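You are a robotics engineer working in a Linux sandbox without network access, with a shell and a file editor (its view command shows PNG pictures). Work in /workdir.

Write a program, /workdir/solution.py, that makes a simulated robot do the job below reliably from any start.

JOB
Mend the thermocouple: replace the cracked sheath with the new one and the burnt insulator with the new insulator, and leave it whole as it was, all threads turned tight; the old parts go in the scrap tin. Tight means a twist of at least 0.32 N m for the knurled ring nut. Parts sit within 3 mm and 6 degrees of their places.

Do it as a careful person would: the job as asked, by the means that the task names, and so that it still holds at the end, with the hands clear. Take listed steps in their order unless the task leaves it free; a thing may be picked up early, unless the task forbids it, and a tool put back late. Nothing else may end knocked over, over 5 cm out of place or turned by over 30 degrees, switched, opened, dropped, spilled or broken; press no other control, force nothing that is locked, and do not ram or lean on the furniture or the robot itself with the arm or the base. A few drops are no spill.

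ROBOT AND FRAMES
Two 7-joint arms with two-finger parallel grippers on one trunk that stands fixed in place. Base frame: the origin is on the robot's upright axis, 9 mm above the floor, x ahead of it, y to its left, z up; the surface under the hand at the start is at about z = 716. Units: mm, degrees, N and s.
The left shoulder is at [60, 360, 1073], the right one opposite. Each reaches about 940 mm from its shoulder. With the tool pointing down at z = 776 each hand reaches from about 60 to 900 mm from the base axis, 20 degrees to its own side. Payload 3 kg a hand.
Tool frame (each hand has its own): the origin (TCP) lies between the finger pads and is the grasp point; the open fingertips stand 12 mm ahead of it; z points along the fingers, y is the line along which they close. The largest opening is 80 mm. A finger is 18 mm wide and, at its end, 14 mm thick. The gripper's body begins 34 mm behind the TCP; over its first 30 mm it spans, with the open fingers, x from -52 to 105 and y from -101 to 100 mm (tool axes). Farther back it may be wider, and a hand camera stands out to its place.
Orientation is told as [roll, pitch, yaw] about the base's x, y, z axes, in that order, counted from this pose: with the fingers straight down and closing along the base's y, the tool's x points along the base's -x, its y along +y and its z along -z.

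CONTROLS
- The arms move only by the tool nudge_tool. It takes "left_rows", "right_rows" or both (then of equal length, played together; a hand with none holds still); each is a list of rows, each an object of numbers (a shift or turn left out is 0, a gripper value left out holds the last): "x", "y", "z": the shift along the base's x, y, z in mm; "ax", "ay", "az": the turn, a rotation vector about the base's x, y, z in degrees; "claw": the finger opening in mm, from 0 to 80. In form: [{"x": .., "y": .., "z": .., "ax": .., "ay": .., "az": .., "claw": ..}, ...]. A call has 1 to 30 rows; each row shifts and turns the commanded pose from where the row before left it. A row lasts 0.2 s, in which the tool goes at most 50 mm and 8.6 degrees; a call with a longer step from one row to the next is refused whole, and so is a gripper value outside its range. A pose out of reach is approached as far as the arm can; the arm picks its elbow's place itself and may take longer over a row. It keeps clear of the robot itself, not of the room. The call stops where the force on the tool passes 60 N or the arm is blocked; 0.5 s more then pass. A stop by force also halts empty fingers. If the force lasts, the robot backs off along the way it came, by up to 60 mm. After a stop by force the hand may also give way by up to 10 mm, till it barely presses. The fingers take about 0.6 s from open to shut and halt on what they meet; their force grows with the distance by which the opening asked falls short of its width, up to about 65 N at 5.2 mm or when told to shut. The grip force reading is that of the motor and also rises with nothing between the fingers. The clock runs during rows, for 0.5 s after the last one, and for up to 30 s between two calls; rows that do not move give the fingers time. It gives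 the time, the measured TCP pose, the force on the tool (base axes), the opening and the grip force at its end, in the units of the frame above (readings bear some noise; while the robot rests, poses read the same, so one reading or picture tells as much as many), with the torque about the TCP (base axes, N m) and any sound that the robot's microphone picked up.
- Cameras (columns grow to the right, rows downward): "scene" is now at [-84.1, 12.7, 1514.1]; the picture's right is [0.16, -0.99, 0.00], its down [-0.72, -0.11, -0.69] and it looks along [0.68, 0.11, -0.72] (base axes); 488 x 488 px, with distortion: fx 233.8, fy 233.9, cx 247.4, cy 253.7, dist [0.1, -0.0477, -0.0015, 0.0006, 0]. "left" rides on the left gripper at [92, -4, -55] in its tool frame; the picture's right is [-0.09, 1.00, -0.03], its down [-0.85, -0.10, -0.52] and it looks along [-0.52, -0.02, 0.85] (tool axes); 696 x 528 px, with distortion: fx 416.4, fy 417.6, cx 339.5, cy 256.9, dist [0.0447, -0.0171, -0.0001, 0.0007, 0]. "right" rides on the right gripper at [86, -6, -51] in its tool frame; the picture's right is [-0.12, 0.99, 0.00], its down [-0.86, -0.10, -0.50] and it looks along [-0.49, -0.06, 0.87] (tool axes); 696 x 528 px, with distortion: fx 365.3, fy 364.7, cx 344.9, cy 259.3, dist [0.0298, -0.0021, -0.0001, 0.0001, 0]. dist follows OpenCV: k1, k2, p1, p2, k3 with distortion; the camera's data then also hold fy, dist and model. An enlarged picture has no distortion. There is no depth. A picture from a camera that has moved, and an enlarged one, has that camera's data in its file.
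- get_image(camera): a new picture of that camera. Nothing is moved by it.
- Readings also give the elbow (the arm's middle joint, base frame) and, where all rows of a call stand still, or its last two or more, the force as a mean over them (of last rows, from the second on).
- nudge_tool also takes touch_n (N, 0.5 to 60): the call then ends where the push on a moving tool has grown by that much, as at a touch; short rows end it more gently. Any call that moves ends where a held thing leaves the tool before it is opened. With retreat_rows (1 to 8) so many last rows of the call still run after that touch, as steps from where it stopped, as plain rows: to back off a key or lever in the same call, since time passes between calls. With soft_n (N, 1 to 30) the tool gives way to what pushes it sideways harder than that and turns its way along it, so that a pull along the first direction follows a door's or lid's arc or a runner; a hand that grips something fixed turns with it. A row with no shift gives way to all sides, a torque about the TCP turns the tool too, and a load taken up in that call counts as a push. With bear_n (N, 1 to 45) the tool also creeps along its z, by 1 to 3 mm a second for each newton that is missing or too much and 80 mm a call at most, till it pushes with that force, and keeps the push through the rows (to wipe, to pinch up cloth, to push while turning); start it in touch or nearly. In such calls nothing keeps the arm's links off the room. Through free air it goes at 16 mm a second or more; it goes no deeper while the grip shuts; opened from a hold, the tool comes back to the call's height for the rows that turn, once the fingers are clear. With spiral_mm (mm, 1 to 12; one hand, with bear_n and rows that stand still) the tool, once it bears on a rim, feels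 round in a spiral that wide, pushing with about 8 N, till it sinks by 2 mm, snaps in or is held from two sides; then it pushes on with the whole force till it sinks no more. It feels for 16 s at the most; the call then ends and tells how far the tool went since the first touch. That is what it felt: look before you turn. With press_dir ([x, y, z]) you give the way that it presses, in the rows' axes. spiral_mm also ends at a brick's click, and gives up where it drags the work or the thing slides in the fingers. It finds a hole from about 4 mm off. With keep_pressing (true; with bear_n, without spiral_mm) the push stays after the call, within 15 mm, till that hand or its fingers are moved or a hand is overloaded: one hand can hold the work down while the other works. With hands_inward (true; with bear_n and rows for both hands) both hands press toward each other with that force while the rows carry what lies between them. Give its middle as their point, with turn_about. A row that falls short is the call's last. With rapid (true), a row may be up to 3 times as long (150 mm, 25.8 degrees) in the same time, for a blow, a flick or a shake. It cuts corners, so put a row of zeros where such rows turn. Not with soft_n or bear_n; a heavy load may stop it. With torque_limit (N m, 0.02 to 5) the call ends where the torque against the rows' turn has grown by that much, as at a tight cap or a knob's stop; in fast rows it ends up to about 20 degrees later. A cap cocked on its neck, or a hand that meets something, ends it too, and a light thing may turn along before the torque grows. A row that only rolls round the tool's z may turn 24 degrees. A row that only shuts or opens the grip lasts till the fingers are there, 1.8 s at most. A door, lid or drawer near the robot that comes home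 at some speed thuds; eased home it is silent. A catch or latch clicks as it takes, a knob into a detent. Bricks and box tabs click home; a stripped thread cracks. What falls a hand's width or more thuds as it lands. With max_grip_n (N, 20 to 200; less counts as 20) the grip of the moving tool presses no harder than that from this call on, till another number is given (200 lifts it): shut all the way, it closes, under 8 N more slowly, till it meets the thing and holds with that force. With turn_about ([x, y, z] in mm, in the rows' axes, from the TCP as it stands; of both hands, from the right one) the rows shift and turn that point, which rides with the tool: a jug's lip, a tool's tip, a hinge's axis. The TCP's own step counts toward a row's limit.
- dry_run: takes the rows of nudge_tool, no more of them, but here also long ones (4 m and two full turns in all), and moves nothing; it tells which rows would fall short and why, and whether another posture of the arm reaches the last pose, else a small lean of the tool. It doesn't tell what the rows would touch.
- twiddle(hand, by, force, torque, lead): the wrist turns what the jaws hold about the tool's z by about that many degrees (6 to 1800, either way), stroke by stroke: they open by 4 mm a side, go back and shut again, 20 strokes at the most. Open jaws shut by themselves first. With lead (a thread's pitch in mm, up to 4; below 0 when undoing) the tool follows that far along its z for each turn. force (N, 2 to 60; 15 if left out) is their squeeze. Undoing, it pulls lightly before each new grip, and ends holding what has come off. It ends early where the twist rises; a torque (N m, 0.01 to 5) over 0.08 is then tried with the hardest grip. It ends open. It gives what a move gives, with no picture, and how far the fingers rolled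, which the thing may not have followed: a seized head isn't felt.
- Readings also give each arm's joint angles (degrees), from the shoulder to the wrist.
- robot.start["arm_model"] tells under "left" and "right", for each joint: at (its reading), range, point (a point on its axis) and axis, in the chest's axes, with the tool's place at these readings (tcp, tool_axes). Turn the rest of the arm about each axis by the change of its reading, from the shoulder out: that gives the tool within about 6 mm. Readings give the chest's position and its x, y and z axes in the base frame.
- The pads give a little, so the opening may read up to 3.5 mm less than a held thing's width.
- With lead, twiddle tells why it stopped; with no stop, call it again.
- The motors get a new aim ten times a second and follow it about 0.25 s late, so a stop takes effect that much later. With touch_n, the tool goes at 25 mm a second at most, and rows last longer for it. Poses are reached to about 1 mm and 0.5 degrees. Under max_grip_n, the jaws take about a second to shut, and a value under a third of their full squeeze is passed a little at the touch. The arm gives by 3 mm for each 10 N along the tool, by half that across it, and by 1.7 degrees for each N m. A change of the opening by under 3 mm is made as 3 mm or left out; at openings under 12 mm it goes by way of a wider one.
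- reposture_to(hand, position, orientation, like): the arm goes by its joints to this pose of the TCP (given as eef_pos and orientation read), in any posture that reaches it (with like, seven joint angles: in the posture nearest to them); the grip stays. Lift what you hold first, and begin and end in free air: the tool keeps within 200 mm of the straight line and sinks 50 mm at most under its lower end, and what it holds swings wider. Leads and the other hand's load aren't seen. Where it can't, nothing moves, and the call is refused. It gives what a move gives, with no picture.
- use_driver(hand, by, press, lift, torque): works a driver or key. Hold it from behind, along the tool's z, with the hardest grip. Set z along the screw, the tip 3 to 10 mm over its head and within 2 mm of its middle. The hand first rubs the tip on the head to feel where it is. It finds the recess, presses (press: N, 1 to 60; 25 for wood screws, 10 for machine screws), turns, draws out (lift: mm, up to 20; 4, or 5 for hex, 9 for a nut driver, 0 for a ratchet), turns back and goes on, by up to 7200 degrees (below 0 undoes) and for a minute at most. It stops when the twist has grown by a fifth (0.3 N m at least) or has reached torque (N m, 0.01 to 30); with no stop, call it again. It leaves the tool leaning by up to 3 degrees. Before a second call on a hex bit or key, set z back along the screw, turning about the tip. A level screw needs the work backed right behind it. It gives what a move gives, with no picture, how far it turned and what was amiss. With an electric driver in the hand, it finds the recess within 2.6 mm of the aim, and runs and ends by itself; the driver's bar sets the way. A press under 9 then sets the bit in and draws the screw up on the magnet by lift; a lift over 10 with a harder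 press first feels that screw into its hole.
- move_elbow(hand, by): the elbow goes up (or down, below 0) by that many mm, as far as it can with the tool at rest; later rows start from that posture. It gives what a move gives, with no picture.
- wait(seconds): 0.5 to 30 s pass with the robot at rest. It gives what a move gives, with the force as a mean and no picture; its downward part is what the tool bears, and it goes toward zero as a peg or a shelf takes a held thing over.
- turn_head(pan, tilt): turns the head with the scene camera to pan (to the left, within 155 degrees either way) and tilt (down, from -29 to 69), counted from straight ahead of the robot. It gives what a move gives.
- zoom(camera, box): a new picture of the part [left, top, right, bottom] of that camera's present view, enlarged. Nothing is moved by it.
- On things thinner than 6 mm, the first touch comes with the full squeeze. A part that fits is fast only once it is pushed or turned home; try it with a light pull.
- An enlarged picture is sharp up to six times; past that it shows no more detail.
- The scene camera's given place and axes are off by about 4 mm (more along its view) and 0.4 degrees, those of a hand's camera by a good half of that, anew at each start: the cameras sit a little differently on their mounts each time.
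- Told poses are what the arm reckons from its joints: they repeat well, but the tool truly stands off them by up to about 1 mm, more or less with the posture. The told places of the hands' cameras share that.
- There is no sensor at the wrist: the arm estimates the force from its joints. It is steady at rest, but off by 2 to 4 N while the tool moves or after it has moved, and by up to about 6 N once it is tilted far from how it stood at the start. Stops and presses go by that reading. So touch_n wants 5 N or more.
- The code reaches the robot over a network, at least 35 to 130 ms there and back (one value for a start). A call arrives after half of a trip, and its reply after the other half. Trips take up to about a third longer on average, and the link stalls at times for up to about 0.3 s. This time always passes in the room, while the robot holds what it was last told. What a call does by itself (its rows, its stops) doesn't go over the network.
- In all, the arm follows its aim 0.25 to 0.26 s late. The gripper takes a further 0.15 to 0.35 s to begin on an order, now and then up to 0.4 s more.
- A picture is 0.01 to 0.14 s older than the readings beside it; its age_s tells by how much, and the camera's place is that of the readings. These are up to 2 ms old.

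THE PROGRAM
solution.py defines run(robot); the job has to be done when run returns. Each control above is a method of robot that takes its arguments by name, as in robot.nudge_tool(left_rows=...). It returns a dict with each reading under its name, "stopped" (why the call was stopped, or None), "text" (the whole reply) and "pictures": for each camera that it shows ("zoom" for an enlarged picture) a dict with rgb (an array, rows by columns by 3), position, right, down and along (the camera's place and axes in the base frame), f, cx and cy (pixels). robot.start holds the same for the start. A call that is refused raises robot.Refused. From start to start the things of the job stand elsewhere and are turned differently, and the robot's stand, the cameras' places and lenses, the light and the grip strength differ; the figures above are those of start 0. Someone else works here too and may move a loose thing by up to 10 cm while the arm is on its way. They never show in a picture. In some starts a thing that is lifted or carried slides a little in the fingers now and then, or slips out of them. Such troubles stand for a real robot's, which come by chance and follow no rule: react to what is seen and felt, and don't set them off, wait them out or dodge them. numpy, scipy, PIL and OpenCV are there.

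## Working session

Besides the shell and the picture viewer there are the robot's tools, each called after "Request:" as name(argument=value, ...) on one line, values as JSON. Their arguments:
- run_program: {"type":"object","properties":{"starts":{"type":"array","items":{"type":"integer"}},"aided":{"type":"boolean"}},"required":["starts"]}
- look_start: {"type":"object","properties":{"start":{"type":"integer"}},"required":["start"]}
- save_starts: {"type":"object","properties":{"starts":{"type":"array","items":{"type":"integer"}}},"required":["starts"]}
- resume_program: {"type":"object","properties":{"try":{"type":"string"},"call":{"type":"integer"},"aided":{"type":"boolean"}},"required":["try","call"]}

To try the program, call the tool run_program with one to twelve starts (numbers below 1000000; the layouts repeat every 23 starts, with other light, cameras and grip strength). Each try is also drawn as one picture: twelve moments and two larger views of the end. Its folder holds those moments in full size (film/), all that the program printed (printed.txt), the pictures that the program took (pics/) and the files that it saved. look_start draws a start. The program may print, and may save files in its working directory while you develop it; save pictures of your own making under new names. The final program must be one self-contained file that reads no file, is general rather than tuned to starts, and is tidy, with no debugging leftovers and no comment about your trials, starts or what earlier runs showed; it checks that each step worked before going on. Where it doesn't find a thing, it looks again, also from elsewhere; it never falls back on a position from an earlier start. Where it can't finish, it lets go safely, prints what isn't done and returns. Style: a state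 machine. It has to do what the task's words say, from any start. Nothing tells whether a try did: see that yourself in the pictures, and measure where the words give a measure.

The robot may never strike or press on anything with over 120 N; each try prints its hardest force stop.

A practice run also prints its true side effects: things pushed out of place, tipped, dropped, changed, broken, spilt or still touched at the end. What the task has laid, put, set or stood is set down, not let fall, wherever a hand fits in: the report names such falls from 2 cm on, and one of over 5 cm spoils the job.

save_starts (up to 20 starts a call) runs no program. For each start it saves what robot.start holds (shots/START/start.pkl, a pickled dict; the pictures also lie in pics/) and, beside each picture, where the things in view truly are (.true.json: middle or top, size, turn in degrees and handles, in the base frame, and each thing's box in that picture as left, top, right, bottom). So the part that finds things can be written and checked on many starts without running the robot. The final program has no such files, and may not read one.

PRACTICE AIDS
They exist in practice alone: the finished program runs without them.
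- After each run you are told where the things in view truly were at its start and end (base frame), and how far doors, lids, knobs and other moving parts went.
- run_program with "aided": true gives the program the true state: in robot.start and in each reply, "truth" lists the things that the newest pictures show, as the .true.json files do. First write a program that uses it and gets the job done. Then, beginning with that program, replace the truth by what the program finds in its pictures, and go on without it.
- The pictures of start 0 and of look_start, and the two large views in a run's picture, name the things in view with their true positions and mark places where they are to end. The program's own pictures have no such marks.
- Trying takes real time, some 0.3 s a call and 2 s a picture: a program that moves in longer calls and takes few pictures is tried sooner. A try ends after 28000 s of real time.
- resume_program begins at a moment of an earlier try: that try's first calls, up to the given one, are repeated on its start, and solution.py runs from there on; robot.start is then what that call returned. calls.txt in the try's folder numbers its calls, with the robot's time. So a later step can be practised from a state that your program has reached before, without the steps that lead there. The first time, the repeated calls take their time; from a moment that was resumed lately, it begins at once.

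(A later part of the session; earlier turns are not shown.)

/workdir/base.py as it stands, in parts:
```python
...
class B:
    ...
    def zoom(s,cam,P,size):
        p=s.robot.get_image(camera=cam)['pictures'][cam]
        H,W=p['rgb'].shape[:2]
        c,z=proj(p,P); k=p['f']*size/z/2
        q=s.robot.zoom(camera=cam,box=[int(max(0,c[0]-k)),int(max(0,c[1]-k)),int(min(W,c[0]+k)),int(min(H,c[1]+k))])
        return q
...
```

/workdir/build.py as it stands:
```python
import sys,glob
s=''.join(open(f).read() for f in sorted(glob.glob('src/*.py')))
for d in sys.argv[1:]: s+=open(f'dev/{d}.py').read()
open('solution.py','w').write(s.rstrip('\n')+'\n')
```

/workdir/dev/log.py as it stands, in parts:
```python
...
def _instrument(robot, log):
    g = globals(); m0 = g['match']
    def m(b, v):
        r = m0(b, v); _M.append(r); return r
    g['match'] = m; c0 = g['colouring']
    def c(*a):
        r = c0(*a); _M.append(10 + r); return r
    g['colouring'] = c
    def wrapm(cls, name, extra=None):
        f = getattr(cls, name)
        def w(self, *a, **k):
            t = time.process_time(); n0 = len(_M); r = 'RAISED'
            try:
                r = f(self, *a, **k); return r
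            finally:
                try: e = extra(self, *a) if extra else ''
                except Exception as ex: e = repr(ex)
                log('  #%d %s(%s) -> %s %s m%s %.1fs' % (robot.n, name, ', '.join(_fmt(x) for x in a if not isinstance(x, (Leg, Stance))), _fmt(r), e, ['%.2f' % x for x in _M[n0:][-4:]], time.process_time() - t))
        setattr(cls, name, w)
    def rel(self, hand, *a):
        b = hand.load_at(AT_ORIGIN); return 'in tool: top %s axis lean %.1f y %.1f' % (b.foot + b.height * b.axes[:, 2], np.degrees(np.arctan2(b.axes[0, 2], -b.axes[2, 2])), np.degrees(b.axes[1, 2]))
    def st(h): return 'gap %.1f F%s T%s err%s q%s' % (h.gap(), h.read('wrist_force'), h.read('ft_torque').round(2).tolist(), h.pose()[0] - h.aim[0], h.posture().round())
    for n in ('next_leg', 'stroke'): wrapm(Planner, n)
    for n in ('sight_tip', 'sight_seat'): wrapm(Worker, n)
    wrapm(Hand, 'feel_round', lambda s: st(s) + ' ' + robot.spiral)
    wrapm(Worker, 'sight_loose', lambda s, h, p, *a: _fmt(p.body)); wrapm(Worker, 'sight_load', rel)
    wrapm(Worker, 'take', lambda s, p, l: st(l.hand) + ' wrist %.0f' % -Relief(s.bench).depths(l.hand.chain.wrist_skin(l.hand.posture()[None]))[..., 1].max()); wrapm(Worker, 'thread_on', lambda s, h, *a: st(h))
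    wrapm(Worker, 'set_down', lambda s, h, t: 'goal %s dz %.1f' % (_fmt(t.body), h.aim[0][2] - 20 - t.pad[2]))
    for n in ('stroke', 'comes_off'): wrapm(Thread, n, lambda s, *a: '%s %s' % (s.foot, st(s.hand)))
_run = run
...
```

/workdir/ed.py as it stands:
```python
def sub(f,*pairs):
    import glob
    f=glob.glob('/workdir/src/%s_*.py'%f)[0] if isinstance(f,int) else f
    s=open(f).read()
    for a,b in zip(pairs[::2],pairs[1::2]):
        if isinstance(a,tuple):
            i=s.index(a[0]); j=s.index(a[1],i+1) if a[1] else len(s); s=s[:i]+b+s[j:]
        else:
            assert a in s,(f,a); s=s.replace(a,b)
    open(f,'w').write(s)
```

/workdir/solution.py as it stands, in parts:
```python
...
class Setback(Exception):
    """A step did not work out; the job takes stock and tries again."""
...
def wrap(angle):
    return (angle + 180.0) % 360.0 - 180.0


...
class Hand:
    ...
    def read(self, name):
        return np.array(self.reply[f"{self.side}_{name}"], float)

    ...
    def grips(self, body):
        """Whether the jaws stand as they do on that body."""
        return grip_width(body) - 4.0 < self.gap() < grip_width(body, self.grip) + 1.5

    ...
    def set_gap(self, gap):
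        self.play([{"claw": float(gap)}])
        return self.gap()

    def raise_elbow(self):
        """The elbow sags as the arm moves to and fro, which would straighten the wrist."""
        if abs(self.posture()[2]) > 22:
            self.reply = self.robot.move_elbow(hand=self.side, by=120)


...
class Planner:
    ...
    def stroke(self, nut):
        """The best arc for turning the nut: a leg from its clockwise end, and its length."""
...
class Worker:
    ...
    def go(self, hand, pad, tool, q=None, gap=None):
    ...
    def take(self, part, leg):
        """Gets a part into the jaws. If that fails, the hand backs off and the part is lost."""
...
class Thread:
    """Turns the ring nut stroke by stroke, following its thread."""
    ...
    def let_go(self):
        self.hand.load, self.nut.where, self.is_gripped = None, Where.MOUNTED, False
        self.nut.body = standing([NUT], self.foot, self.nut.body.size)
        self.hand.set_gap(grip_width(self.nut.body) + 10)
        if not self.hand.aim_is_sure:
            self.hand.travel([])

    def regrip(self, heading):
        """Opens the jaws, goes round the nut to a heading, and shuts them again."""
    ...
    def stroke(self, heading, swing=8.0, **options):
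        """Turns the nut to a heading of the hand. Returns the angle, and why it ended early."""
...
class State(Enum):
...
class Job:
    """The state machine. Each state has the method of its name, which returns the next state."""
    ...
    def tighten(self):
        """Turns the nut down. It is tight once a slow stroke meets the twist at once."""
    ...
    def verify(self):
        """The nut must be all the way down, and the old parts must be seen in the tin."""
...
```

```bash
cd /workdir && cat dev/crank2.py; for d in runs/049_start409 runs/049_start428 runs/049_start412; do echo $d; grep CR $d/log.txt | cut -c1-260 | head -24; done
```

```text
def _crank(self):
    arc = self.arc(); self.worker.take(self.nut, arc); th = self.thread = Thread(arc, self.nut); h = arc.hand
    def nut():
        z = self.robot.zoom(camera=h.side, box=[200, 250, 500, 477])
        return [t.get('turn') or t.get('yaw') or {k: v for k, v in t.items() if 'turn' in k} for t in z['truth'] if 'nut' in t['name']]
    def rd():
        v = []
        for _ in range(4):
            h.play([{}] * 2); v.append(float(h.read('ft_torque')[2]))
        return v
    print('CR GRIP', h.read('finger_force'), h.gap(), th.first, th.last, nut(), rd())
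    for _ in range(2):
        t, s = th.stroke(th.last); print('CR undo %.0f' % t, h.read('ft_torque')[2], nut()); th.regrip(th.first)
    th.regrip(th.last)
    for k in range(5):
        b = h.read('ft_torque')[2]; t, s = th.stroke(th.first, 8, torque_limit=0.65 if k < 3 else 0.48); print('CR fast %.0f' % t, bool(s), b, h.read('ft_torque')[2], rd(), nut()); th.regrip(th.last)
    for lim in (0.48, 0.48, 0.65, 5, 0.48, 0.4):
        b = h.read('ft_torque')[2]; t, s = th.stroke(th.last - 30, 2, torque_limit=lim); print('CR slow', lim, '%.1f' % t, bool(s), b, h.read('ft_torque')[2], rd(), nut()); th.regrip(th.last)
    th.let_go()
    return State.DONE
Job.undo_nut = _crank
runs/049_start409
CR GRIP 58.3 47.1 -114.99999999999997 -69.99999999999999 [-89.0] [-0.12, 0.06, -0.03, -0.03]
CR undo 45 0.15 [-44.0]
CR undo 45 -0.02 [4.0]
CR fast -45 False 0.08 0.21 [0.21, 0.17, 0.16, 0.21] [-41.0]
CR fast -45 False 0.01 0.18 [0.22, 0.2, 0.23, 0.23] [-85.0]
CR fast -22 True 0.14 -0.1 [-0.59, -0.75, -0.76, -0.83] [-108.0]
CR fast 1 True 0.04 -0.1 [-0.1, 0.61, -0.03, 0.12] [-108.0]
CR fast -0 True -0.09 0.06 [0.14, 0.7, 0.25, 0.77] [-108.0]
CR slow 0.48 -25.5 True 0.2 0.53 [0.25, 0.36, 0.35, 0.34] [-108.0]
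CR slow 0.48 0.3 True 0.04 0.31 [-0.12, 0.08, 0.1, 0.11] [-108.0]
CR slow 0.65 0.2 True 0.0 -0.03 [0.59, 0.61, 0.03, 0.05] [-109.0]
CR slow 5 -27.3 False 0.46 1.21 [1.13, 0.65, 1.11, 1.06] [-109.0]
CR slow 0.48 0.5 True -0.14 -0.16 [0.01, 0.09, 0.64, 0.04] [-109.0]
CR slow 0.4 0.2 True -0.15 0.42 [0.5, 0.0, 0.05, 0.21] [-109.0]
runs/049_start428
CR GRIP 46.2 44.5 50.0 105.00000000000001 [-92.0] [0.41, 0.42, 0.26, 0.22]
CR undo 55 0.03 [-36.0]
CR undo 54 0.1 [19.0]
CR fast -55 False 0.15 0.17 [0.11, 0.11, 0.16, 0.12] [-37.0]
CR fast -55 False 0.19 0.11 [0.15, 0.1, 0.12, 0.11] [-92.0]
CR fast -19 True 0.13 -0.08 [-0.09, -0.06, 0.74, 0.74] [-109.0]
CR fast -1 True 0.53 0.36 [0.05, -0.05, 0.42, 0.43] [-109.0]
CR fast -54 False 0.07 0.96 [0.97, 0.85, 0.53, 0.87] [-109.0]
CR slow 0.48 -19.6 True 0.47 -0.09 [0.71, -0.08, -0.08, -0.26] [-109.0]
CR slow 0.48 -0.4 True 0.09 0.02 [0.5, 0.62, 0.65, 0.25] [-109.0]
CR slow 0.65 -29.2 False 0.48 0.74 [0.47, 0.67, 0.66, 0.64] [-110.0]
CR slow 5 -28.8 False 0.46 0.8 [0.81, 0.75, 0.71, 0.36] [-110.0]
CR slow 0.48 -20.8 True -0.16 -0.03 [-0.16, -0.15, -0.33, 0.6] [-110.0]
CR slow 0.4 -0.1 True 0.55 0.23 [-0.01, 0.0, -0.06, 0.4] [-110.0]
runs/049_start412
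CR GRIP 30.4 41.1 50.0 105.00000000000001 [-87.0] [-0.06, -0.05, -0.06, -0.24]
CR undo 55 -0.05 [-31.0]
CR undo 55 -0.28 [23.0]
CR fast -55 False 0.03 -0.15 [-0.15, -0.16, -0.17, -0.16] [-32.0]
CR fast -55 False 0.05 0.19 [0.17, 0.03, 0.19, 0.18] [-86.0]
CR fast -16 True -0.04 -0.26 [-0.3, 0.43, -0.53, -0.28] [-105.0]
CR fast -54 False 0.49 0.46 [0.41, 0.5, -0.15, 0.32] [-109.0]
CR fast -54 False -0.67 0.59 [0.64, 0.57, 0.11, 0.52] [-109.0]
CR slow 0.48 -28.3 False 0.2 0.46 [-0.06, 0.36, -0.01, 0.53] [-110.0]
CR slow 0.48 -0.7 True 0.41 -0.51 [0.22, 0.26, 0.29, 0.24] [-110.0]
CR slow 0.65 -0.7 True 0.32 -0.51 [0.16, 0.19, 0.28, -0.4] [-110.0]
CR slow 5 -28.5 False 0.37 0.7 [0.5, 0.53, 0.11, 0.58] [-110.0]
CR slow 0.48 -21.2 True 0.16 -0.49 [0.03, 0.36, 0.65, 0.68] [-110.0]
CR slow 0.4 -25.6 True 0.34 0.23 [-0.16, -0.17, -0.17, -0.22] [-111.0]
```

```bash
cd /workdir && diff -r src src_047 && echo same; cat > /tmp/e.py <<'EOF'
from ed import sub
sub(8, '''    FULL_TWIST = 0.65  # N m; well over what counts as tight, as the reading is rough
    LEAST_TWIST = 0.48  # for pads that slip before that, once the nut is past where it was
''', '''    AMPLE_TWIST = 0.6  # N m; well over the 0.32 that counts as tight, as the reading is rough
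    LEAST_TWIST = 0.4  # for pads that slip before that; it has to be read several times
''',
'''        self.is_gripped = True
        self.first = bearing''', '''        self.is_gripped, self.idle_torque = True, 0.0
        self.first = bearing''',
'''        hand.raise_elbow()
        hand.set_gap(0)
        if not hand.grips(body):''', '''        hand.raise_elbow()
        self.idle_torque = hand.read("ft_torque")[2]
        hand.set_gap(0)
        if not hand.grips(body):''',
'''    def stroke(self, heading, swing=8.0, **options):''', '''    def stroke(self, heading, **options):''',
'''int(abs(heading - start) / (0.95 * swing)) + 2)[1:]''', '''int(abs(heading - start) / 7.6) + 2)[1:]''',
'''    def comes_off(self):''', '''    def twist(self):
        """Tightens the nut by small steps, and lets go. Returns the twist that it bore twice."""
        self.regrip(self.last)
        torques = [self.idle_torque]
        for angle in range(3, 34, 3):
            self.stroke(self.last - angle)
            torques.append(self.hand.read("ft_torque")[2])
            if sorted(torques)[-2] > self.idle_torque + self.AMPLE_TWIST + 0.05:
                break
        self.let_go()
        return sorted(torques)[-2] - max(self.idle_torque, self.hand.read("ft_torque")[2])

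    def comes_off(self):''')
sub(9, ('    def tighten(self):', '    def verify(self):'), '''    def tighten(self):
        """Turns the nut down; its twist is read wherever it resists or is past where it was."""
        thread, twists = self.thread, []
        while len(twists) < 12:
            turned, stopped = thread.stroke(thread.first, torque_limit=Thread.AMPLE_TWIST)
            self.undone += turned
            if stopped or self.undone < -120:
                twists.append(thread.twist())
                is_borne_out = sum(twist > Thread.LEAST_TWIST for twist in twists) >= 3
                if twists[-1] > Thread.AMPLE_TWIST or is_borne_out:
                    print(f"The ring nut bears a twist of {twists[-1]:.2f} N m.")
                    return State.VERIFY
            thread.regrip(thread.last)
        raise Setback("the nut does not get tight")

''')
EOF
./py /tmp/e.py
cat > dev/crank4.py <<'EOF'

def _crank(self):
    arc = self.arc(); self.worker.take(self.nut, arc); th = self.thread = Thread(arc, self.nut); h = arc.hand
    def nut():
        z = self.robot.zoom(camera=h.side, box=[200, 250, 500, 477])
        return [t['yaw'] for t in z['truth'] if 'nut' in t['name']][0]
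    y0 = nut(); print('CR GRIP', h.read('finger_force'), h.side, th.first, th.last)
    tw0 = th.twist; st0 = th.stroke; log = []
    def st(*a, **k):
        r = st0(*a, **k); log.append(('[%.0f%s]' % (r[0], '!' if r[1] else '')) if k else '%.2f' % (h.read('ft_torque')[2] - th.idle_torque)); return r
    def tw():
        p0 = wrap(y0 - nut()); r = tw0(); print('CR   twist %.2f past %.0f -> %.0f idle %.2f/%.2f' % (r, p0, wrap(y0 - nut()), th.idle_torque, h.read('ft_torque')[2]), ' '.join(log)); log.clear(); return r
    th.twist = tw; th.stroke = st
    span = th.last - th.first
    for rep, ph in enumerate((3, 8, -5, -15, -25)):
        need = wrap(y0 - nut()) + span - ph
        for _ in range(2):
            st0(th.first + need / 2); th.regrip(th.first)
        th.regrip(th.last); self.undone = -wrap(y0 - nut()); log.clear()
        if rep == 4: self.undone = -200
        print('CR rep', rep, 'undone %.0f' % self.undone)
        try: self.tighten()
        except Setback as e: print('CR', e)
        print('CR END past %.0f' % wrap(y0 - nut()))
        th.regrip(th.first)
    th.let_go()
    return State.DONE
Job.undo_nut = _crank
EOF
sed -i "s/for n in ('stroke', 'comes_off'): wrapm(Thread/for n in ('stroke', 'comes_off', 'twist'): wrapm(Thread/" dev/log.py
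grep -n "FULL_TWIST\|swing" src/*.py; python build.py crank4 rec keep log && python -c "import ast;ast.parse(open('solution.py').read())"
```

```text
same
```

Request:
run_program(starts=[409,412,416,417,421,425,428,414,415,410], aided=true)

```text
start 409: the program ran to its end; ended at 315 s after 243 calls; force stops 0; side effects: none; picture: runs/051_start409/film.png
truly, at the start (base frame, mm): insulator middle [700.0, 218.0, 737.0], turned -51.0 degrees; sheath middle [682.0, 82.0, 773.0], turned 67.0 degrees; knurled ring nut middle [754.0, 105.0, 787.0], turned -89.0 degrees; cracked sheath middle [754.0, 105.0, 834.0], turned -89.0 degrees; scrap tin top [754.0, -209.0, 729.0], turned -77.0 degrees
truly, at the end (base frame, mm): insulator middle [700.0, 218.0, 737.0], turned -51.0 degrees; sheath middle [682.0, 82.0, 773.0], turned 67.0 degrees; knurled ring nut middle [754.0, 105.0, 787.0], turned -105.0 degrees; cracked sheath middle [754.0, 105.0, 834.0], turned -89.0 degrees; scrap tin top [754.0, -209.0, 729.0], turned -77.0 degrees
DONE 0

start 412: the program ran to its end; ended at 348 s after 256 calls; force stops 0; side effects: none; picture: runs/051_start412/film.png
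truly, at the start (base frame, mm): insulator middle [571.0, 205.0, 758.0], turned 74.0 degrees; sheath middle [629.0, 164.0, 790.0], turned 108.0 degrees; knurled ring nut middle [770.0, -33.0, 789.0], turned -87.0 degrees; cracked sheath middle [770.0, -33.0, 832.0], turned -87.0 degrees; scrap tin top [772.0, -237.0, 738.0], turned -78.0 degrees; peg board middle [631.0, 171.0, 749.0], turned -80.0 degrees; scrap tin middle [772.0, -237.0, 749.0], turned -78.0 degrees
truly, at the end (base frame, mm): insulator middle [571.0, 205.0, 758.0], turned 74.0 degrees; sheath middle [629.0, 164.0, 790.0], turned 108.0 degrees; knurled ring nut middle [770.0, -33.0, 789.0], turned -103.0 degrees; cracked sheath middle [770.0, -33.0, 832.0], turned -87.0 degrees; scrap tin top [772.0, -237.0, 738.0], turned -78.0 degrees
DONE 0

start 416: the program ran to its end; ended at 324 s after 222 calls; force stops 0; side effects: none; picture: runs/051_start416/film.png
truly, at the start (base frame, mm): insulator middle [616.0, 107.0, 747.0], turned -14.0 degrees; sheath middle [636.0, 199.0, 782.0], turned -147.0 degrees; knurled ring nut middle [755.0, 50.0, 781.0], turned -88.0 degrees; cracked sheath middle [755.0, 50.0, 828.0], turned -88.0 degrees; scrap tin top [814.0, -222.0, 724.0], turned -119.0 degrees; peg board middle [618.0, 202.0, 736.0], turned -83.0 degrees
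truly, at the end (base frame, mm): insulator middle [616.0, 107.0, 747.0], turned -14.0 degrees; sheath middle [636.0, 199.0, 782.0], turned -147.0 degrees; knurled ring nut middle [755.0, 50.0, 781.0], turned -101.0 degrees; cracked sheath middle [755.0, 50.0, 828.0], turned -88.0 degrees; burnt insulator middle [755.0, 50.0, 841.0], turned -88.0 degrees; scrap tin top [814.0, -222.0, 724.0], turned -119.0 degrees
DONE 0

start 417: the program ran to its end; ended at 387 s after 286 calls; force stops 0; side effects: none; picture: runs/051_start417/film.png
truly, at the start (base frame, mm): insulator middle [659.0, 318.0, 740.0], turned 60.0 degrees; sheath middle [795.0, 351.0, 772.0], turned 34.0 degrees; knurled ring nut middle [802.0, 218.0, 784.0], turned -80.0 degrees; cracked sheath middle [802.0, 218.0, 827.0], turned -80.0 degrees; scrap tin top [752.0, 18.0, 733.0], turned -48.0 degrees; scrap tin middle [752.0, 18.0, 745.0], turned -48.0 degrees
truly, at the end (base frame, mm): sheath middle [795.0, 351.0, 772.0], turned 34.0 degrees; knurled ring nut middle [802.0, 218.0, 784.0], turned -108.0 degrees; cracked sheath middle [802.0, 218.0, 827.0], turned -80.0 degrees; scrap tin top [752.0, 18.0, 733.0], turned -48.0 degrees
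DONE 0

start 421: the program ran to its end; ended at 328 s after 210 calls; force stops 0; side effects: none; picture: runs/051_start421/film.png
truly, at the start (base frame, mm): insulator middle [839.0, -265.0, 743.0], turned -81.0 degrees; sheath middle [645.0, -13.0, 779.0], turned 34.0 degrees; knurled ring nut middle [776.0, -203.0, 792.0], turned -94.0 degrees; cracked sheath middle [776.0, -203.0, 840.0], turned -94.0 degrees; scrap tin top [641.0, -299.0, 735.0], turned 117.0 degrees; scrap tin middle [641.0, -299.0, 747.0], turned 117.0 degrees
truly, at the end (base frame, mm): insulator middle [839.0, -265.0, 743.0], turned -81.0 degrees; sheath middle [645.0, -13.0, 779.0], turned 34.0 degrees; knurled ring nut middle [776.0, -203.0, 792.0], turned -106.0 degrees; cracked sheath middle [776.0, -203.0, 840.0], turned -94.0 degrees; burnt insulator middle [776.0, -203.0, 854.0], turned -94.0 degrees; scrap tin top [641.0, -299.0, 735.0], turned 117.0 degrees
DONE 0

start 425: the program ran to its end; ended at 339 s after 226 calls; force stops 0; side effects: none; picture: runs/051_start425/film.png
truly, at the start (base frame, mm): insulator middle [699.0, 245.0, 730.0], turned 105.0 degrees; sheath middle [683.0, 187.0, 763.0], turned -1.0 degrees; knurled ring nut middle [750.0, 70.0, 775.0], turned -92.0 degrees; cracked sheath middle [750.0, 70.0, 819.0], turned -92.0 degrees; scrap tin top [814.0, -193.0, 723.0], turned -57.0 degrees; peg board middle [743.0, 365.0, 734.0], turned -87.0 degrees; scrap tin middle [814.0, -193.0, 736.0], turned -57.0 degrees
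truly, at the end (base frame, mm): insulator middle [699.0, 245.0, 730.0], turned 105.0 degrees; sheath middle [683.0, 187.0, 763.0], turned -1.0 degrees; knurled ring nut middle [750.0, 70.0, 775.0], turned -112.0 degrees; cracked sheath middle [750.0, 69.0, 819.0], turned -93.0 degrees; scrap tin top [814.0, -193.0, 723.0], turned -57.0 degrees
DONE 0

start 428: the program ran to its end; ended at 359 s after 254 calls; force stops 0; side effects: none; picture: runs/051_start428/film.png
truly, at the start (base frame, mm): insulator middle [625.0, 131.0, 727.0], turned 9.0 degrees; sheath middle [632.0, 272.0, 775.0], turned -162.0 degrees; knurled ring nut middle [755.0, -23.0, 774.0], turned -92.0 degrees; cracked sheath middle [755.0, -23.0, 820.0], turned -92.0 degrees; scrap tin top [693.0, -242.0, 720.0], turned -52.0 degrees; peg board middle [709.0, 271.0, 731.0], turned -155.0 degrees; scrap tin middle [693.0, -242.0, 733.0], turned -52.0 degrees
truly, at the end (base frame, mm): insulator middle [625.0, 131.0, 727.0], turned 9.0 degrees; sheath middle [632.0, 272.0, 775.0], turned -162.0 degrees; knurled ring nut middle [755.0, -23.0, 774.0], turned -108.0 degrees; cracked sheath middle [755.0, -22.0, 820.0], turned -92.0 degrees; scrap tin top [693.0, -242.0, 720.0], turned -52.0 degrees
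DONE 0

start 414: the program ran to its end; ended at 333 s after 221 calls; force stops 0; side effects: none; picture: runs/051_start414/film.png
truly, at the start (base frame, mm): insulator middle [591.0, 337.0, 741.0], turned 83.0 degrees; sheath middle [854.0, 221.0, 760.0], turned 12.0 degrees; knurled ring nut middle [787.0, 63.0, 772.0], turned -83.0 degrees; cracked sheath middle [787.0, 63.0, 816.0], turned -83.0 degrees; scrap tin top [711.0, -139.0, 720.0], turned -92.0 degrees; scrap tin middle [711.0, -139.0, 733.0], turned -92.0 degrees; peg board middle [628.0, 281.0, 731.0], turned -100.0 degrees
truly, at the end (base frame, mm): sheath middle [854.0, 221.0, 760.0], turned 12.0 degrees; knurled ring nut middle [787.0, 63.0, 772.0], turned -112.0 degrees; cracked sheath middle [787.0, 63.0, 816.0], turned -83.0 degrees; scrap tin top [711.0, -139.0, 720.0], turned -92.0 degrees
DONE 0

start 415: the program ran to its end; ended at 318 s after 225 calls; force stops 0; side effects: none; picture: runs/051_start415/film.png
truly, at the start (base frame, mm): insulator middle [678.0, 255.0, 742.0], turned 123.0 degrees; sheath middle [749.0, 251.0, 789.0], turned 129.0 degrees; knurled ring nut middle [785.0, -13.0, 788.0], turned -93.0 degrees; cracked sheath middle [785.0, -13.0, 831.0], turned -93.0 degrees; scrap tin top [799.0, -242.0, 735.0], turned -79.0 degrees; scrap tin middle [799.0, -242.0, 746.0], turned -79.0 degrees; peg board middle [818.0, 203.0, 746.0], turned -72.0 degrees
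truly, at the end (base frame, mm): insulator middle [678.0, 255.0, 742.0], turned 123.0 degrees; sheath middle [749.0, 251.0, 789.0], turned 129.0 degrees; knurled ring nut middle [785.0, -13.0, 788.0], turned -119.0 degrees; cracked sheath middle [785.0, -13.0, 831.0], turned -93.0 degrees; scrap tin top [799.0, -242.0, 735.0], turned -79.0 degrees
DONE 0

start 410: the program ran to its end; ended at 358 s after 229 calls; force stops 0; side effects: none; picture: runs/051_start410/film.png
truly, at the start (base frame, mm): insulator middle [844.0, -98.0, 732.0], turned 79.0 degrees; sheath middle [622.0, 147.0, 783.0], turned -10.0 degrees; knurled ring nut middle [770.0, -86.0, 782.0], turned -91.0 degrees; cracked sheath middle [770.0, -86.0, 826.0], turned -91.0 degrees; scrap tin top [785.0, -359.0, 729.0], turned -144.0 degrees; peg board middle [636.0, 103.0, 740.0], turned -104.0 degrees
truly, at the end (base frame, mm): insulator middle [844.0, -98.0, 732.0], turned 79.0 degrees; sheath middle [622.0, 147.0, 783.0], turned -10.0 degrees; knurled ring nut middle [770.0, -86.0, 782.0], turned -118.0 degrees; cracked sheath middle [770.0, -86.0, 826.0], turned -91.0 degrees; scrap tin top [785.0, -359.0, 729.0], turned -144.0 degrees
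DONE 0
```

```bash
cd /workdir && for d in runs/051_*; do echo $d; grep CR $d/log.txt | cut -c1-200 ; done
```

```text
runs/051_start409
CR GRIP 57.6 left -114.99999999999997 -69.99999999999999
CR rep 0 undone 41
CR   twist 0.69 past 21 -> 21 idle 0.09/0.01 [-44] [-23!] 1.22 0.69
CR END past 21
CR rep 1 undone -13
CR   twist 1.09 past 20 -> 21 idle -0.04/-0.02 [-24!] 1.17 1.11
CR END past 21
CR rep 2 undone 26
CR   twist 0.70 past 10 -> 12 idle -0.02/0.03 [-44!] 0.63 0.33 -0.07 -0.26 0.75 0.91
CR END past 12
CR rep 3 undone 61
CR   twist 0.52 past 5 -> 15 idle -0.04/0.14 [-45] [-44] [-2!] 0.06 0.14 -0.09 0.64 0.65 0.92 0.70
CR   twist 0.75 past 16 -> 16 idle -0.03/0.04 [-20!] 0.82 0.63 0.48 0.44 0.30 0.15 0.83
CR END past 16
CR rep 4 undone -200
CR   twist 0.49 past -20 -> 9 idle -0.02/0.10 [-44] 0.00 -0.02 0.10 0.07 0.14 0.09 0.12 0.24 0.61 0.74 0.58
CR   twist 0.67 past 16 -> 16 idle -0.12/-0.02 [-20!] 0.97 0.77
CR END past 16
runs/051_start410
CR GRIP 55.3 right 44.99999999999999 110.0
CR rep 0 undone 63
CR   twist 0.69 past 7 -> 15 idle 0.19/0.19 [-65] [-13!] 0.08 0.69 0.86
CR END past 15
CR rep 1 undone 57
CR   twist 1.13 past 24 -> 27 idle 0.39/0.60 [-64] [-30!] 1.34 1.70
CR END past 27
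CR rep 2 undone 67
CR   twist 1.01 past 19 -> 23 idle 0.35/0.23 [-65] [-25!] 1.01 1.20
CR END past 23
CR rep 3 undone 71
CR   twist 0.92 past 22 -> 25 idle 0.23/0.05 [-65] [-28!] 1.19 0.92
CR END past 25
CR rep 4 undone -200
CR   twist 0.33 past -22 -> 11 idle 0.39/0.37 [-65] 0.01 0.08 0.02 -0.12 -0.41 -0.25 -0.31 -0.07 0.26 0.33 0.48
CR   twist 0.88 past 22 -> 27 idle 0.36/0.11 [-9!] 0.88 1.30
CR END past 27
runs/051_start412
CR GRIP 31.1 right 50.0 105.00000000000001
CR rep 0 undone 51
CR   twist 0.70 past 17 -> 18 idle 0.07/0.06 [-55] [-14!] 0.54 0.43 0.12 0.04 0.29 0.60 0.73 0.42 0.61 0.41 0.70
CR END past 18
CR rep 1 undone 36
CR   twist 0.77 past 13 -> 19 idle -0.03/-0.02 [-49!] 0.20 0.24 0.31 0.58 0.59 0.84 0.78
CR END past 19
CR rep 2 undone 44
CR   twist 0.63 past 20 -> 20 idle -0.04/-0.01 [-54] [-16!] 0.66 0.44 0.63 0.31 0.20 0.22 0.60 0.57 0.59 0.13 0.87
CR END past 20
CR rep 3 undone 17
CR   twist 0.65 past 17 -> 17 idle -0.19/-0.07 [-43!] 0.47 0.30 0.37 0.35 0.43 0.96 0.77
CR END past 17
CR rep 4 undone -200
CR   twist 0.56 past -11 -> 15 idle -0.09/-0.18 [-55] -0.12 -0.01 -0.03 0.15 0.34 0.47 0.55 0.38 0.73 0.56 0.47
CR   twist 0.67 past 15 -> 16 idle 0.03/0.05 [-13!] 0.46 0.48 0.42 0.14 0.69 0.56 0.58 0.39 0.72
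CR END past 16
runs/051_start414
CR GRIP 33.8 left 5.0 55.0
CR rep 0 undone 47
CR   twist 1.09 past 19 -> 22 idle 0.04/0.09 [-50] [-22!] 1.28 1.14
CR END past 22
CR rep 1 undone 42
CR   twist 1.15 past 23 -> 24 idle 0.22/0.23 [-49] [-26!] 1.20 1.16
CR END past 24
CR rep 2 undone 30
CR   twist 0.93 past 16 -> 20 idle 0.16/0.20 [-49!] 0.97 1.03
CR END past 20
CR rep 3 undone 66
CR   twist 1.02 past 22 -> 23 idle 0.10/0.28 [-50] [-44!] 1.20 1.25
CR END past 23
CR rep 4 undone -200
CR   twist 0.37 past -25 -> 8 idle -0.03/-0.05 [-50] 0.26 0.17 0.04 -0.01 0.24 0.10 0.10 0.21 0.37 0.14 0.64
CR   twist 0.97 past 29 -> 29 idle 0.13/0.24 [-40!] 1.08 1.41
CR END past 29
runs/051_start415
CR GRIP 45.6 right 50.0 95.0
CR rep 0 undone 41
CR   twist 1.12 past 24 -> 27 idle 0.15/0.17 [-45] [-17!] 1.23 1.14
CR END past 27
CR rep 1 undone 36
CR   twist 0.99 past 21 -> 25 idle 0.07/0.13 [-45] [-12!] 1.05 1.33
CR END past 25
CR rep 2 undone 49
CR   twist 1.00 past 18 -> 22 idle 0.22/0.17 [-45] [-22!] 1.00 1.06
CR END past 22
CR rep 3 undone 59
CR   twist 0.91 past 22 -> 26 idle 0.20/0.12 [-45] [-36!] 0.91 1.13
CR END past 26
CR rep 4 undone -200
CR   twist 0.25 past -25 -> 7 idle 0.39/0.32 [-45] 0.04 -0.08 -0.05 -0.18 -0.21 -0.22 -0.29 -0.26 -0.09 0.25 0.34
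CR   twist 1.09 past 22 -> 26 idle 0.12/0.25 [-15!] 1.22 1.39
CR END past 26
runs/051_start416
CR GRIP 32.4 left -109.99999999999999 -50.00000000000001
CR rep 0 undone 57
CR   twist 0.68 past 12 -> 12 idle 0.27/0.41 [-59] [-7!] 0.16 -0.25 0.82 0.96
CR END past 12
CR rep 1 undone 25
CR   twist 0.76 past 14 -> 14 idle 0.30/0.36 [-43!] 0.18 0.02 0.64 0.82 0.91
CR END past 14
CR rep 2 undone 33
CR   twist 0.71 past 15 -> 16 idle 0.31/0.31 [-60] [-59] [-12!] 0.13 -0.17 -0.16 0.71 0.92
CR END past 16
CR rep 3 undone 5
CR   twist 0.64 past 15 -> 15 idle 0.31/0.45 [-59] [-59] [-14!] 0.28 0.04 0.78 0.83
CR END past 15
CR rep 4 undone -200
CR   twist 0.70 past 12 -> 13 idle 0.43/0.48 [-36!] 0.02 -0.29 0.78 0.65 0.75
CR END past 13
runs/051_start417
CR GRIP 62.1 left 14.999999999999996 75.0
CR rep 0 undone 57
CR   twist 0.66 past 4 -> 17 idle 0.27/0.19 [-60!] 0.34 0.05 0.66 0.25 0.90
CR END past 17
CR rep 1 undone 53
CR   twist 0.50 past 27 -> 27 idle 0.05/0.34 [-59] [-49!] 0.55 0.52 0.50 0.34 0.04 0.79 1.14
CR   twist 0.95 past 27 -> 28 idle 0.12/0.32 [-23!] 0.56 0.60 0.44 0.19 0.01 0.29 1.15 1.29
CR END past 28
CR rep 2 undone -27
CR   twist 0.70 past 28 -> 28 idle 0.35/0.23 [-59] [-59] 0.32 0.30 0.14 -0.21 -0.28 -0.47 0.79 0.70
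CR END past 28
CR rep 3 undone -27
CR   twist 0.48 past 27 -> 27 idle 0.09/0.30 [-18!] 0.69 0.63 0.40 -0.17 0.08 0.91
CR   twist 0.59 past 28 -> 28 idle 0.09/0.31 [-59] [-18!] 0.81 0.47 0.31 0.44 -0.16 0.25 1.07
CR   twist 0.73 past 28 -> 28 idle 0.29/0.42 [-18!] 0.64 0.22 0.08 0.06 0.00 0.54 0.86 0.99
CR END past 28
CR rep 4 undone -200
CR   twist 0.67 past 28 -> 28 idle 0.09/0.10 [-18!] 0.68 0.47 0.23 0.22 0.12 -0.14 1.01
CR END past 28
runs/051_start421
CR GRIP 65.9 right 35.0 110.0
CR rep 0 undone 71
CR   twist 0.80 past 10 -> 14 idle -0.35/-0.30 [-74] [-11!] 0.94 0.85
CR END past 14
CR rep 1 undone 65
CR   twist 0.68 past 6 -> 16 idle -0.27/-0.42 [-75!] 0.39 0.59 0.78 0.56 0.68
CR END past 16
CR rep 2 undone 78
CR   twist 1.12 past 15 -> 19 idle -0.36/-0.35 [-75] [-24!] 1.13 1.23
CR END past 19
CR rep 3 undone 73
CR   twist 0.97 past 16 -> 20 idle -0.23/-0.35 [-75] [-24!] 0.97 1.16
CR END past 20
CR rep 4 undone -200
CR   twist 0.76 past -11 -> 12 idle -0.31/-0.33 [-75] 0.04 0.06 -0.01 0.21 0.45 0.29 0.76 0.80
CR END past 12
runs/051_start425
CR GRIP 40.1 left -109.99999999999999 -50.00000000000001
CR rep 0 undone 57
CR   twist 0.99 past 17 -> 22 idle 0.09/-0.04 [-60] [-14!] 0.99 1.17
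CR END past 22
CR rep 1 undone 54
CR   twist 1.32 past 18 -> 25 idle 0.02/-0.03 [-59] [-16!] 0.35 1.32 1.37
CR END past 25
CR rep 2 undone 57
CR   twist 1.26 past 26 -> 29 idle 0.00/0.19 [-60] [-24!] 1.45 1.71
CR END past 29
CR rep 3 undone 67
CR   twist 1.14 past 17 -> 22 idle -0.03/0.01 [-60] [-24!] 1.18 1.31
CR END past 22
CR rep 4 undone -200
CR   twist 0.43 past -26 -> 6 idle 0.01/0.19 [-60] -0.06 0.14 -0.05 0.05 0.16 0.22 0.22 0.21 0.34 0.62 0.61
CR   twist 1.10 past 16 -> 20 idle 0.02/0.02 [-13!] 1.13 1.10
CR END past 20
runs/051_start428
CR GRIP 46.6 right 50.0 105.00000000000001
CR rep 0 undone 51
CR   twist 0.72 past 15 -> 16 idle 0.19/0.42 [-55] [-23!] 0.40 0.28 0.30 0.16 0.08 0.63 0.95 1.06
CR END past 16
CR rep 1 undone 38
CR   twist 0.86 past 15 -> 15 idle 0.13/0.18 [-53!] 0.22 0.19 0.27 0.02 -0.10 0.64 0.97 0.91
CR END past 15
CR rep 2 undone 45
CR   twist 0.89 past 16 -> 16 idle 0.17/0.15 [-54] [-18!] 0.46 0.48 0.40 0.23 -0.11 -0.21 0.94 0.89
CR END past 16
CR rep 3 undone 62
CR   twist 0.88 past 16 -> 16 idle 0.12/0.06 [-55] [-21!] 0.55 0.39 0.46 0.23 -0.02 0.36 0.88 0.89
CR END past 16
CR rep 4 undone -200
CR   twist 0.22 past -16 -> 6 idle 0.17/0.36 [-55] -0.13 -0.04 0.04 0.16 0.09 0.40 0.57 0.41 0.23 0.32 0.29
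CR   twist 0.73 past 15 -> 16 idle 0.13/0.15 [-23!] 0.30 0.42 0.32 0.16 -0.05 0.45 0.83 0.75
CR END past 16
```

```bash
cd /workdir && python build.py && awk 'length>100' solution.py; python -m pyflakes solution.py 2>&1 | head; wc -l solution.py; cp solution.py solution_052.py; rm -rf src_052; cp -r src src_052; grep -n -i "start [0-9]\|trial\|run 0\|debug\|open(" solution.py
```

```text
python3.13: No module named pyflakes
2275 solution.py
```

Request:
run_program(starts=[429,430,431,432,433,434,435,436,437,438])

```text
start 429: the program ran to its end; ended at 2227 s after 1078 calls; force stops 0; side effects: probe sheath old broken; picture: runs/052_start429/film.png
truly, at the start (base frame, mm): insulator middle [753.0, 153.0, 734.0], turned 11.0 degrees; sheath middle [687.0, 0.0, 768.0], turned 118.0 degrees; knurled ring nut middle [760.0, 35.0, 780.0], turned -83.0 degrees; cracked sheath middle [760.0, 35.0, 826.0], turned -83.0 degrees; scrap tin top [791.0, -255.0, 726.0], turned -110.0 degrees
truly, at the end (base frame, mm): sheath middle [761.0, 35.0, 826.0], turned -137.0 degrees; knurled ring nut middle [760.0, 35.0, 780.0], turned 72.0 degrees; cracked sheath middle [-1333.0, -6572.0, -60005.0], turned -105.0 degrees; burnt insulator middle [778.0, -300.0, 737.0], turned -164.0 degrees; scrap tin top [791.0, -255.0, 726.0], turned -110.0 degrees
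Setback while taking the ring nut off: the ring nut does not sit in the jaws as it was taken
Setback while putting the cracked sheath into the tin: the jaws missed the cracked sheath
Setback while putting on the new sheath: the left hand was stopped in row 3 (left hand): the held thing left the tool; the commanded pose is now the measured one
The ring nut bears a twist of 1.13 N m.
Setback while checking the work: the cracked sheath is missing
Setback while taking stock after a setback: the cracked sheath is not to be seen
Setback while taking stock after a setback: the cracked sheath is not to be seen
Setback while taking stock after a setback: the cracked sheath is not to be seen
Setback while taking stock after a setback: the cracked sheath is not to be seen
Setback while taking stock after a setback: the cracked sheath is not to be seen
Setback while taking stock after a setback: the cracked sheath is not to be seen
Setback while taking stock after a setback: the cracked sheath is not to be seen
Not done: checking the work.

start 430: the program ran to its end; ended at 958 s after 477 calls; force stops 0; side effects: none; picture: runs/052_start430/film.png
truly, at the start (base frame, mm): insulator middle [536.0, 390.0, 739.0], turned 72.0 degrees; sheath middle [722.0, 239.0, 774.0], turned -153.0 degrees; knurled ring nut middle [735.0, 138.0, 787.0], turned -80.0 degrees; cracked sheath middle [735.0, 138.0, 832.0], turned -80.0 degrees; scrap tin top [698.0, -68.0, 731.0], turned -116.0 degrees; peg board middle [654.0, 428.0, 743.0], turned -105.0 degrees; scrap tin middle [698.0, -68.0, 743.0], turned -116.0 degrees
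truly, at the end (base frame, mm): sheath middle [736.0, 137.0, 832.0], turned -123.0 degrees; knurled ring nut middle [735.0, 138.0, 787.0], turned 129.0 degrees; cracked sheath middle [693.0, -87.0, 745.0], turned 157.0 degrees; burnt insulator middle [722.0, -23.0, 743.0], turned -60.0 degrees; scrap tin top [698.0, -68.0, 731.0], turned -116.0 degrees
Setback while threading on the new insulator and those above it: the new insulator has moved
The ring nut bears a twist of 0.77 N m.
The thermocouple is mended, and the old parts are in the scrap tin.

start 431: the program ran to its end; ended at 1167 s after 620 calls; force stops 0; side effects: none; picture: runs/052_start431/film.png
truly, at the start (base frame, mm): insulator middle [685.0, 130.0, 732.0], turned 164.0 degrees; sheath middle [755.0, 247.0, 764.0], turned 31.0 degrees; knurled ring nut middle [791.0, 127.0, 776.0], turned -82.0 degrees; cracked sheath middle [791.0, 127.0, 820.0], turned -82.0 degrees; scrap tin top [761.0, -102.0, 724.0], turned -89.0 degrees; peg board middle [727.0, 414.0, 735.0], turned -52.0 degrees; scrap tin middle [761.0, -102.0, 735.0], turned -89.0 degrees
truly, at the end (base frame, mm): sheath middle [790.0, 128.0, 820.0], turned 45.0 degrees; knurled ring nut middle [791.0, 127.0, 776.0], turned 19.0 degrees; cracked sheath middle [760.0, -77.0, 738.0], turned 92.0 degrees; burnt insulator middle [762.0, -147.0, 735.0], turned 143.0 degrees; scrap tin top [761.0, -102.0, 724.0], turned -89.0 degrees
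The ring nut bears a twist of 1.07 N m.
The thermocouple is mended, and the old parts are in the scrap tin.

start 432: the program ran to its end; ended at 1234 s after 650 calls; force stops 0; side effects: none; picture: runs/052_start432/film.png
truly, at the start (base frame, mm): insulator middle [700.0, 218.0, 737.0], turned -51.0 degrees; sheath middle [682.0, 82.0, 773.0], turned 67.0 degrees; knurled ring nut middle [754.0, 105.0, 787.0], turned -89.0 degrees; cracked sheath middle [754.0, 105.0, 834.0], turned -89.0 degrees; scrap tin top [754.0, -209.0, 729.0], turned -77.0 degrees; peg board middle [664.0, 393.0, 742.0], turned -46.0 degrees; scrap tin middle [754.0, -209.0, 742.0], turned -77.0 degrees
truly, at the end (base frame, mm): sheath middle [754.0, 104.0, 834.0], turned 91.0 degrees; knurled ring nut middle [754.0, 105.0, 787.0], turned 5.0 degrees; cracked sheath middle [756.0, -231.0, 744.0], turned 15.0 degrees; burnt insulator middle [756.0, -162.0, 742.0], turned -104.0 degrees; scrap tin top [754.0, -209.0, 729.0], turned -77.0 degrees
Setback while putting the ring nut back: the left hand was stopped in row 3 (left hand): the held thing left the tool; the commanded pose is now the measured one
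The ring nut bears a twist of 0.98 N m.
The thermocouple is mended, and the old parts are in the scrap tin.

start 433: the program ran to its end; ended at 1067 s after 564 calls; force stops 0; side effects: none; picture: runs/052_start433/film.png
truly, at the start (base frame, mm): insulator middle [844.0, -95.0, 732.0], turned -99.0 degrees; sheath middle [622.0, 147.0, 783.0], turned -10.0 degrees; knurled ring nut middle [770.0, -85.0, 782.0], turned -91.0 degrees; cracked sheath middle [770.0, -85.0, 826.0], turned -91.0 degrees; scrap tin top [785.0, -359.0, 729.0], turned -144.0 degrees; peg board middle [636.0, 103.0, 740.0], turned -104.0 degrees
truly, at the end (base frame, mm): sheath middle [770.0, -85.0, 826.0], turned 12.0 degrees; knurled ring nut middle [770.0, -85.0, 782.0], turned -66.0 degrees; cracked sheath middle [804.0, -343.0, 742.0], turned 122.0 degrees; burnt insulator middle [748.0, -385.0, 740.0], turned -65.0 degrees; scrap tin top [785.0, -359.0, 729.0], turned -144.0 degrees
The ring nut bears a twist of 1.16 N m.
The thermocouple is mended, and the old parts are in the scrap tin.

start 434: the program ran to its end; ended at 1333 s after 785 calls; force stops 0; side effects: none; picture: runs/052_start434/film.png
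truly, at the start (base frame, mm): insulator middle [828.0, 359.0, 748.0], turned 123.0 degrees; sheath middle [720.0, 35.0, 769.0], turned -60.0 degrees; knurled ring nut middle [805.0, 68.0, 781.0], turned -100.0 degrees; cracked sheath middle [805.0, 68.0, 826.0], turned -100.0 degrees; scrap tin top [731.0, -240.0, 727.0], turned -113.0 degrees; scrap tin middle [731.0, -240.0, 740.0], turned -113.0 degrees
truly, at the end (base frame, mm): sheath middle [805.0, 68.0, 826.0], turned -30.0 degrees; knurled ring nut middle [805.0, 68.0, 781.0], turned -57.0 degrees; cracked sheath middle [742.0, -215.0, 741.0], turned 165.0 degrees; burnt insulator middle [713.0, -280.0, 739.0], turned 139.0 degrees; scrap tin top [731.0, -240.0, 727.0], turned -113.0 degrees
Setback while threading on the new insulator and those above it: the sound insulator does not sit in the jaws as it was taken
The ring nut bears a twist of 0.77 N m.
The thermocouple is mended, and the old parts are in the scrap tin.

start 435: the program ran to its end; ended at 953 s after 505 calls; force stops 0; side effects: none; picture: runs/052_start435/film.png
truly, at the start (base frame, mm): insulator middle [571.0, 205.0, 758.0], turned 74.0 degrees; sheath middle [629.0, 164.0, 790.0], turned 108.0 degrees; knurled ring nut middle [770.0, -33.0, 789.0], turned -87.0 degrees; cracked sheath middle [770.0, -33.0, 832.0], turned -87.0 degrees; scrap tin top [772.0, -237.0, 738.0], turned -78.0 degrees; peg board middle [631.0, 171.0, 749.0], turned -80.0 degrees; scrap tin middle [772.0, -237.0, 749.0], turned -78.0 degrees
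truly, at the end (base frame, mm): sheath middle [770.0, -33.0, 832.0], turned 93.0 degrees; knurled ring nut middle [770.0, -33.0, 789.0], turned -61.0 degrees; cracked sheath middle [763.0, -220.0, 751.0], turned -127.0 degrees; burnt insulator middle [779.0, -285.0, 749.0], turned 15.0 degrees; scrap tin top [772.0, -237.0, 738.0], turned -78.0 degrees
The ring nut bears a twist of 0.88 N m.
The thermocouple is mended, and the old parts are in the scrap tin.

start 436: the program ran to its end; ended at 944 s after 495 calls; force stops 0; side effects: none; picture: runs/052_start436/film.png
truly, at the start (base frame, mm): insulator middle [628.0, 186.0, 729.0], turned 84.0 degrees; sheath middle [816.0, 96.0, 762.0], turned -11.0 degrees; knurled ring nut middle [757.0, -57.0, 775.0], turned -88.0 degrees; cracked sheath middle [757.0, -57.0, 819.0], turned -88.0 degrees; scrap tin top [661.0, -276.0, 722.0], turned -67.0 degrees; scrap tin middle [661.0, -276.0, 735.0], turned -67.0 degrees; peg board middle [736.0, 163.0, 733.0], turned -124.0 degrees
truly, at the end (base frame, mm): sheath middle [756.0, -57.0, 819.0], turned -42.0 degrees; knurled ring nut middle [757.0, -57.0, 775.0], turned -57.0 degrees; cracked sheath middle [672.0, -296.0, 736.0], turned 111.0 degrees; burnt insulator middle [650.0, -246.0, 734.0], turned -147.0 degrees; scrap tin top [661.0, -276.0, 722.0], turned -67.0 degrees
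The ring nut bears a twist of 0.70 N m.
The thermocouple is mended, and the old parts are in the scrap tin.

start 437: the program ran to its end; ended at 1175 s after 654 calls; force stops 0; side effects: none; picture: runs/052_start437/film.png
truly, at the start (base frame, mm): insulator middle [591.0, 337.0, 741.0], turned 83.0 degrees; sheath middle [854.0, 221.0, 760.0], turned 12.0 degrees; knurled ring nut middle [787.0, 63.0, 772.0], turned -83.0 degrees; cracked sheath middle [787.0, 63.0, 816.0], turned -83.0 degrees; scrap tin top [711.0, -139.0, 720.0], turned -92.0 degrees; peg board middle [628.0, 281.0, 731.0], turned -100.0 degrees; scrap tin middle [711.0, -139.0, 733.0], turned -92.0 degrees
truly, at the end (base frame, mm): sheath middle [787.0, 63.0, 816.0], turned -4.0 degrees; knurled ring nut middle [787.0, 63.0, 772.0], turned -89.0 degrees; cracked sheath middle [711.0, -127.0, 734.0], turned 88.0 degrees; burnt insulator middle [714.0, -91.0, 732.0], turned -158.0 degrees; scrap tin top [711.0, -139.0, 720.0], turned -92.0 degrees
The ring nut bears a twist of 0.87 N m.
The thermocouple is mended, and the old parts are in the scrap tin.

start 438: the program ran to its end; ended at 1130 s after 624 calls; force stops 0; side effects: none; picture: runs/052_start438/film.png
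truly, at the start (base frame, mm): insulator middle [678.0, 255.0, 742.0], turned 123.0 degrees; sheath middle [749.0, 251.0, 789.0], turned 129.0 degrees; knurled ring nut middle [785.0, -13.0, 788.0], turned -93.0 degrees; cracked sheath middle [785.0, -13.0, 831.0], turned -93.0 degrees; scrap tin top [799.0, -242.0, 735.0], turned -79.0 degrees
truly, at the end (base frame, mm): sheath middle [786.0, -13.0, 831.0], turned 40.0 degrees; knurled ring nut middle [785.0, -13.0, 788.0], turned -14.0 degrees; cracked sheath middle [803.0, -264.0, 748.0], turned 21.0 degrees; burnt insulator middle [789.0, -196.0, 746.0], turned -168.0 degrees; scrap tin top [799.0, -242.0, 735.0], turned -79.0 degrees
The ring nut bears a twist of 1.09 N m.
The thermocouple is mended, and the old parts are in the scrap tin.
```

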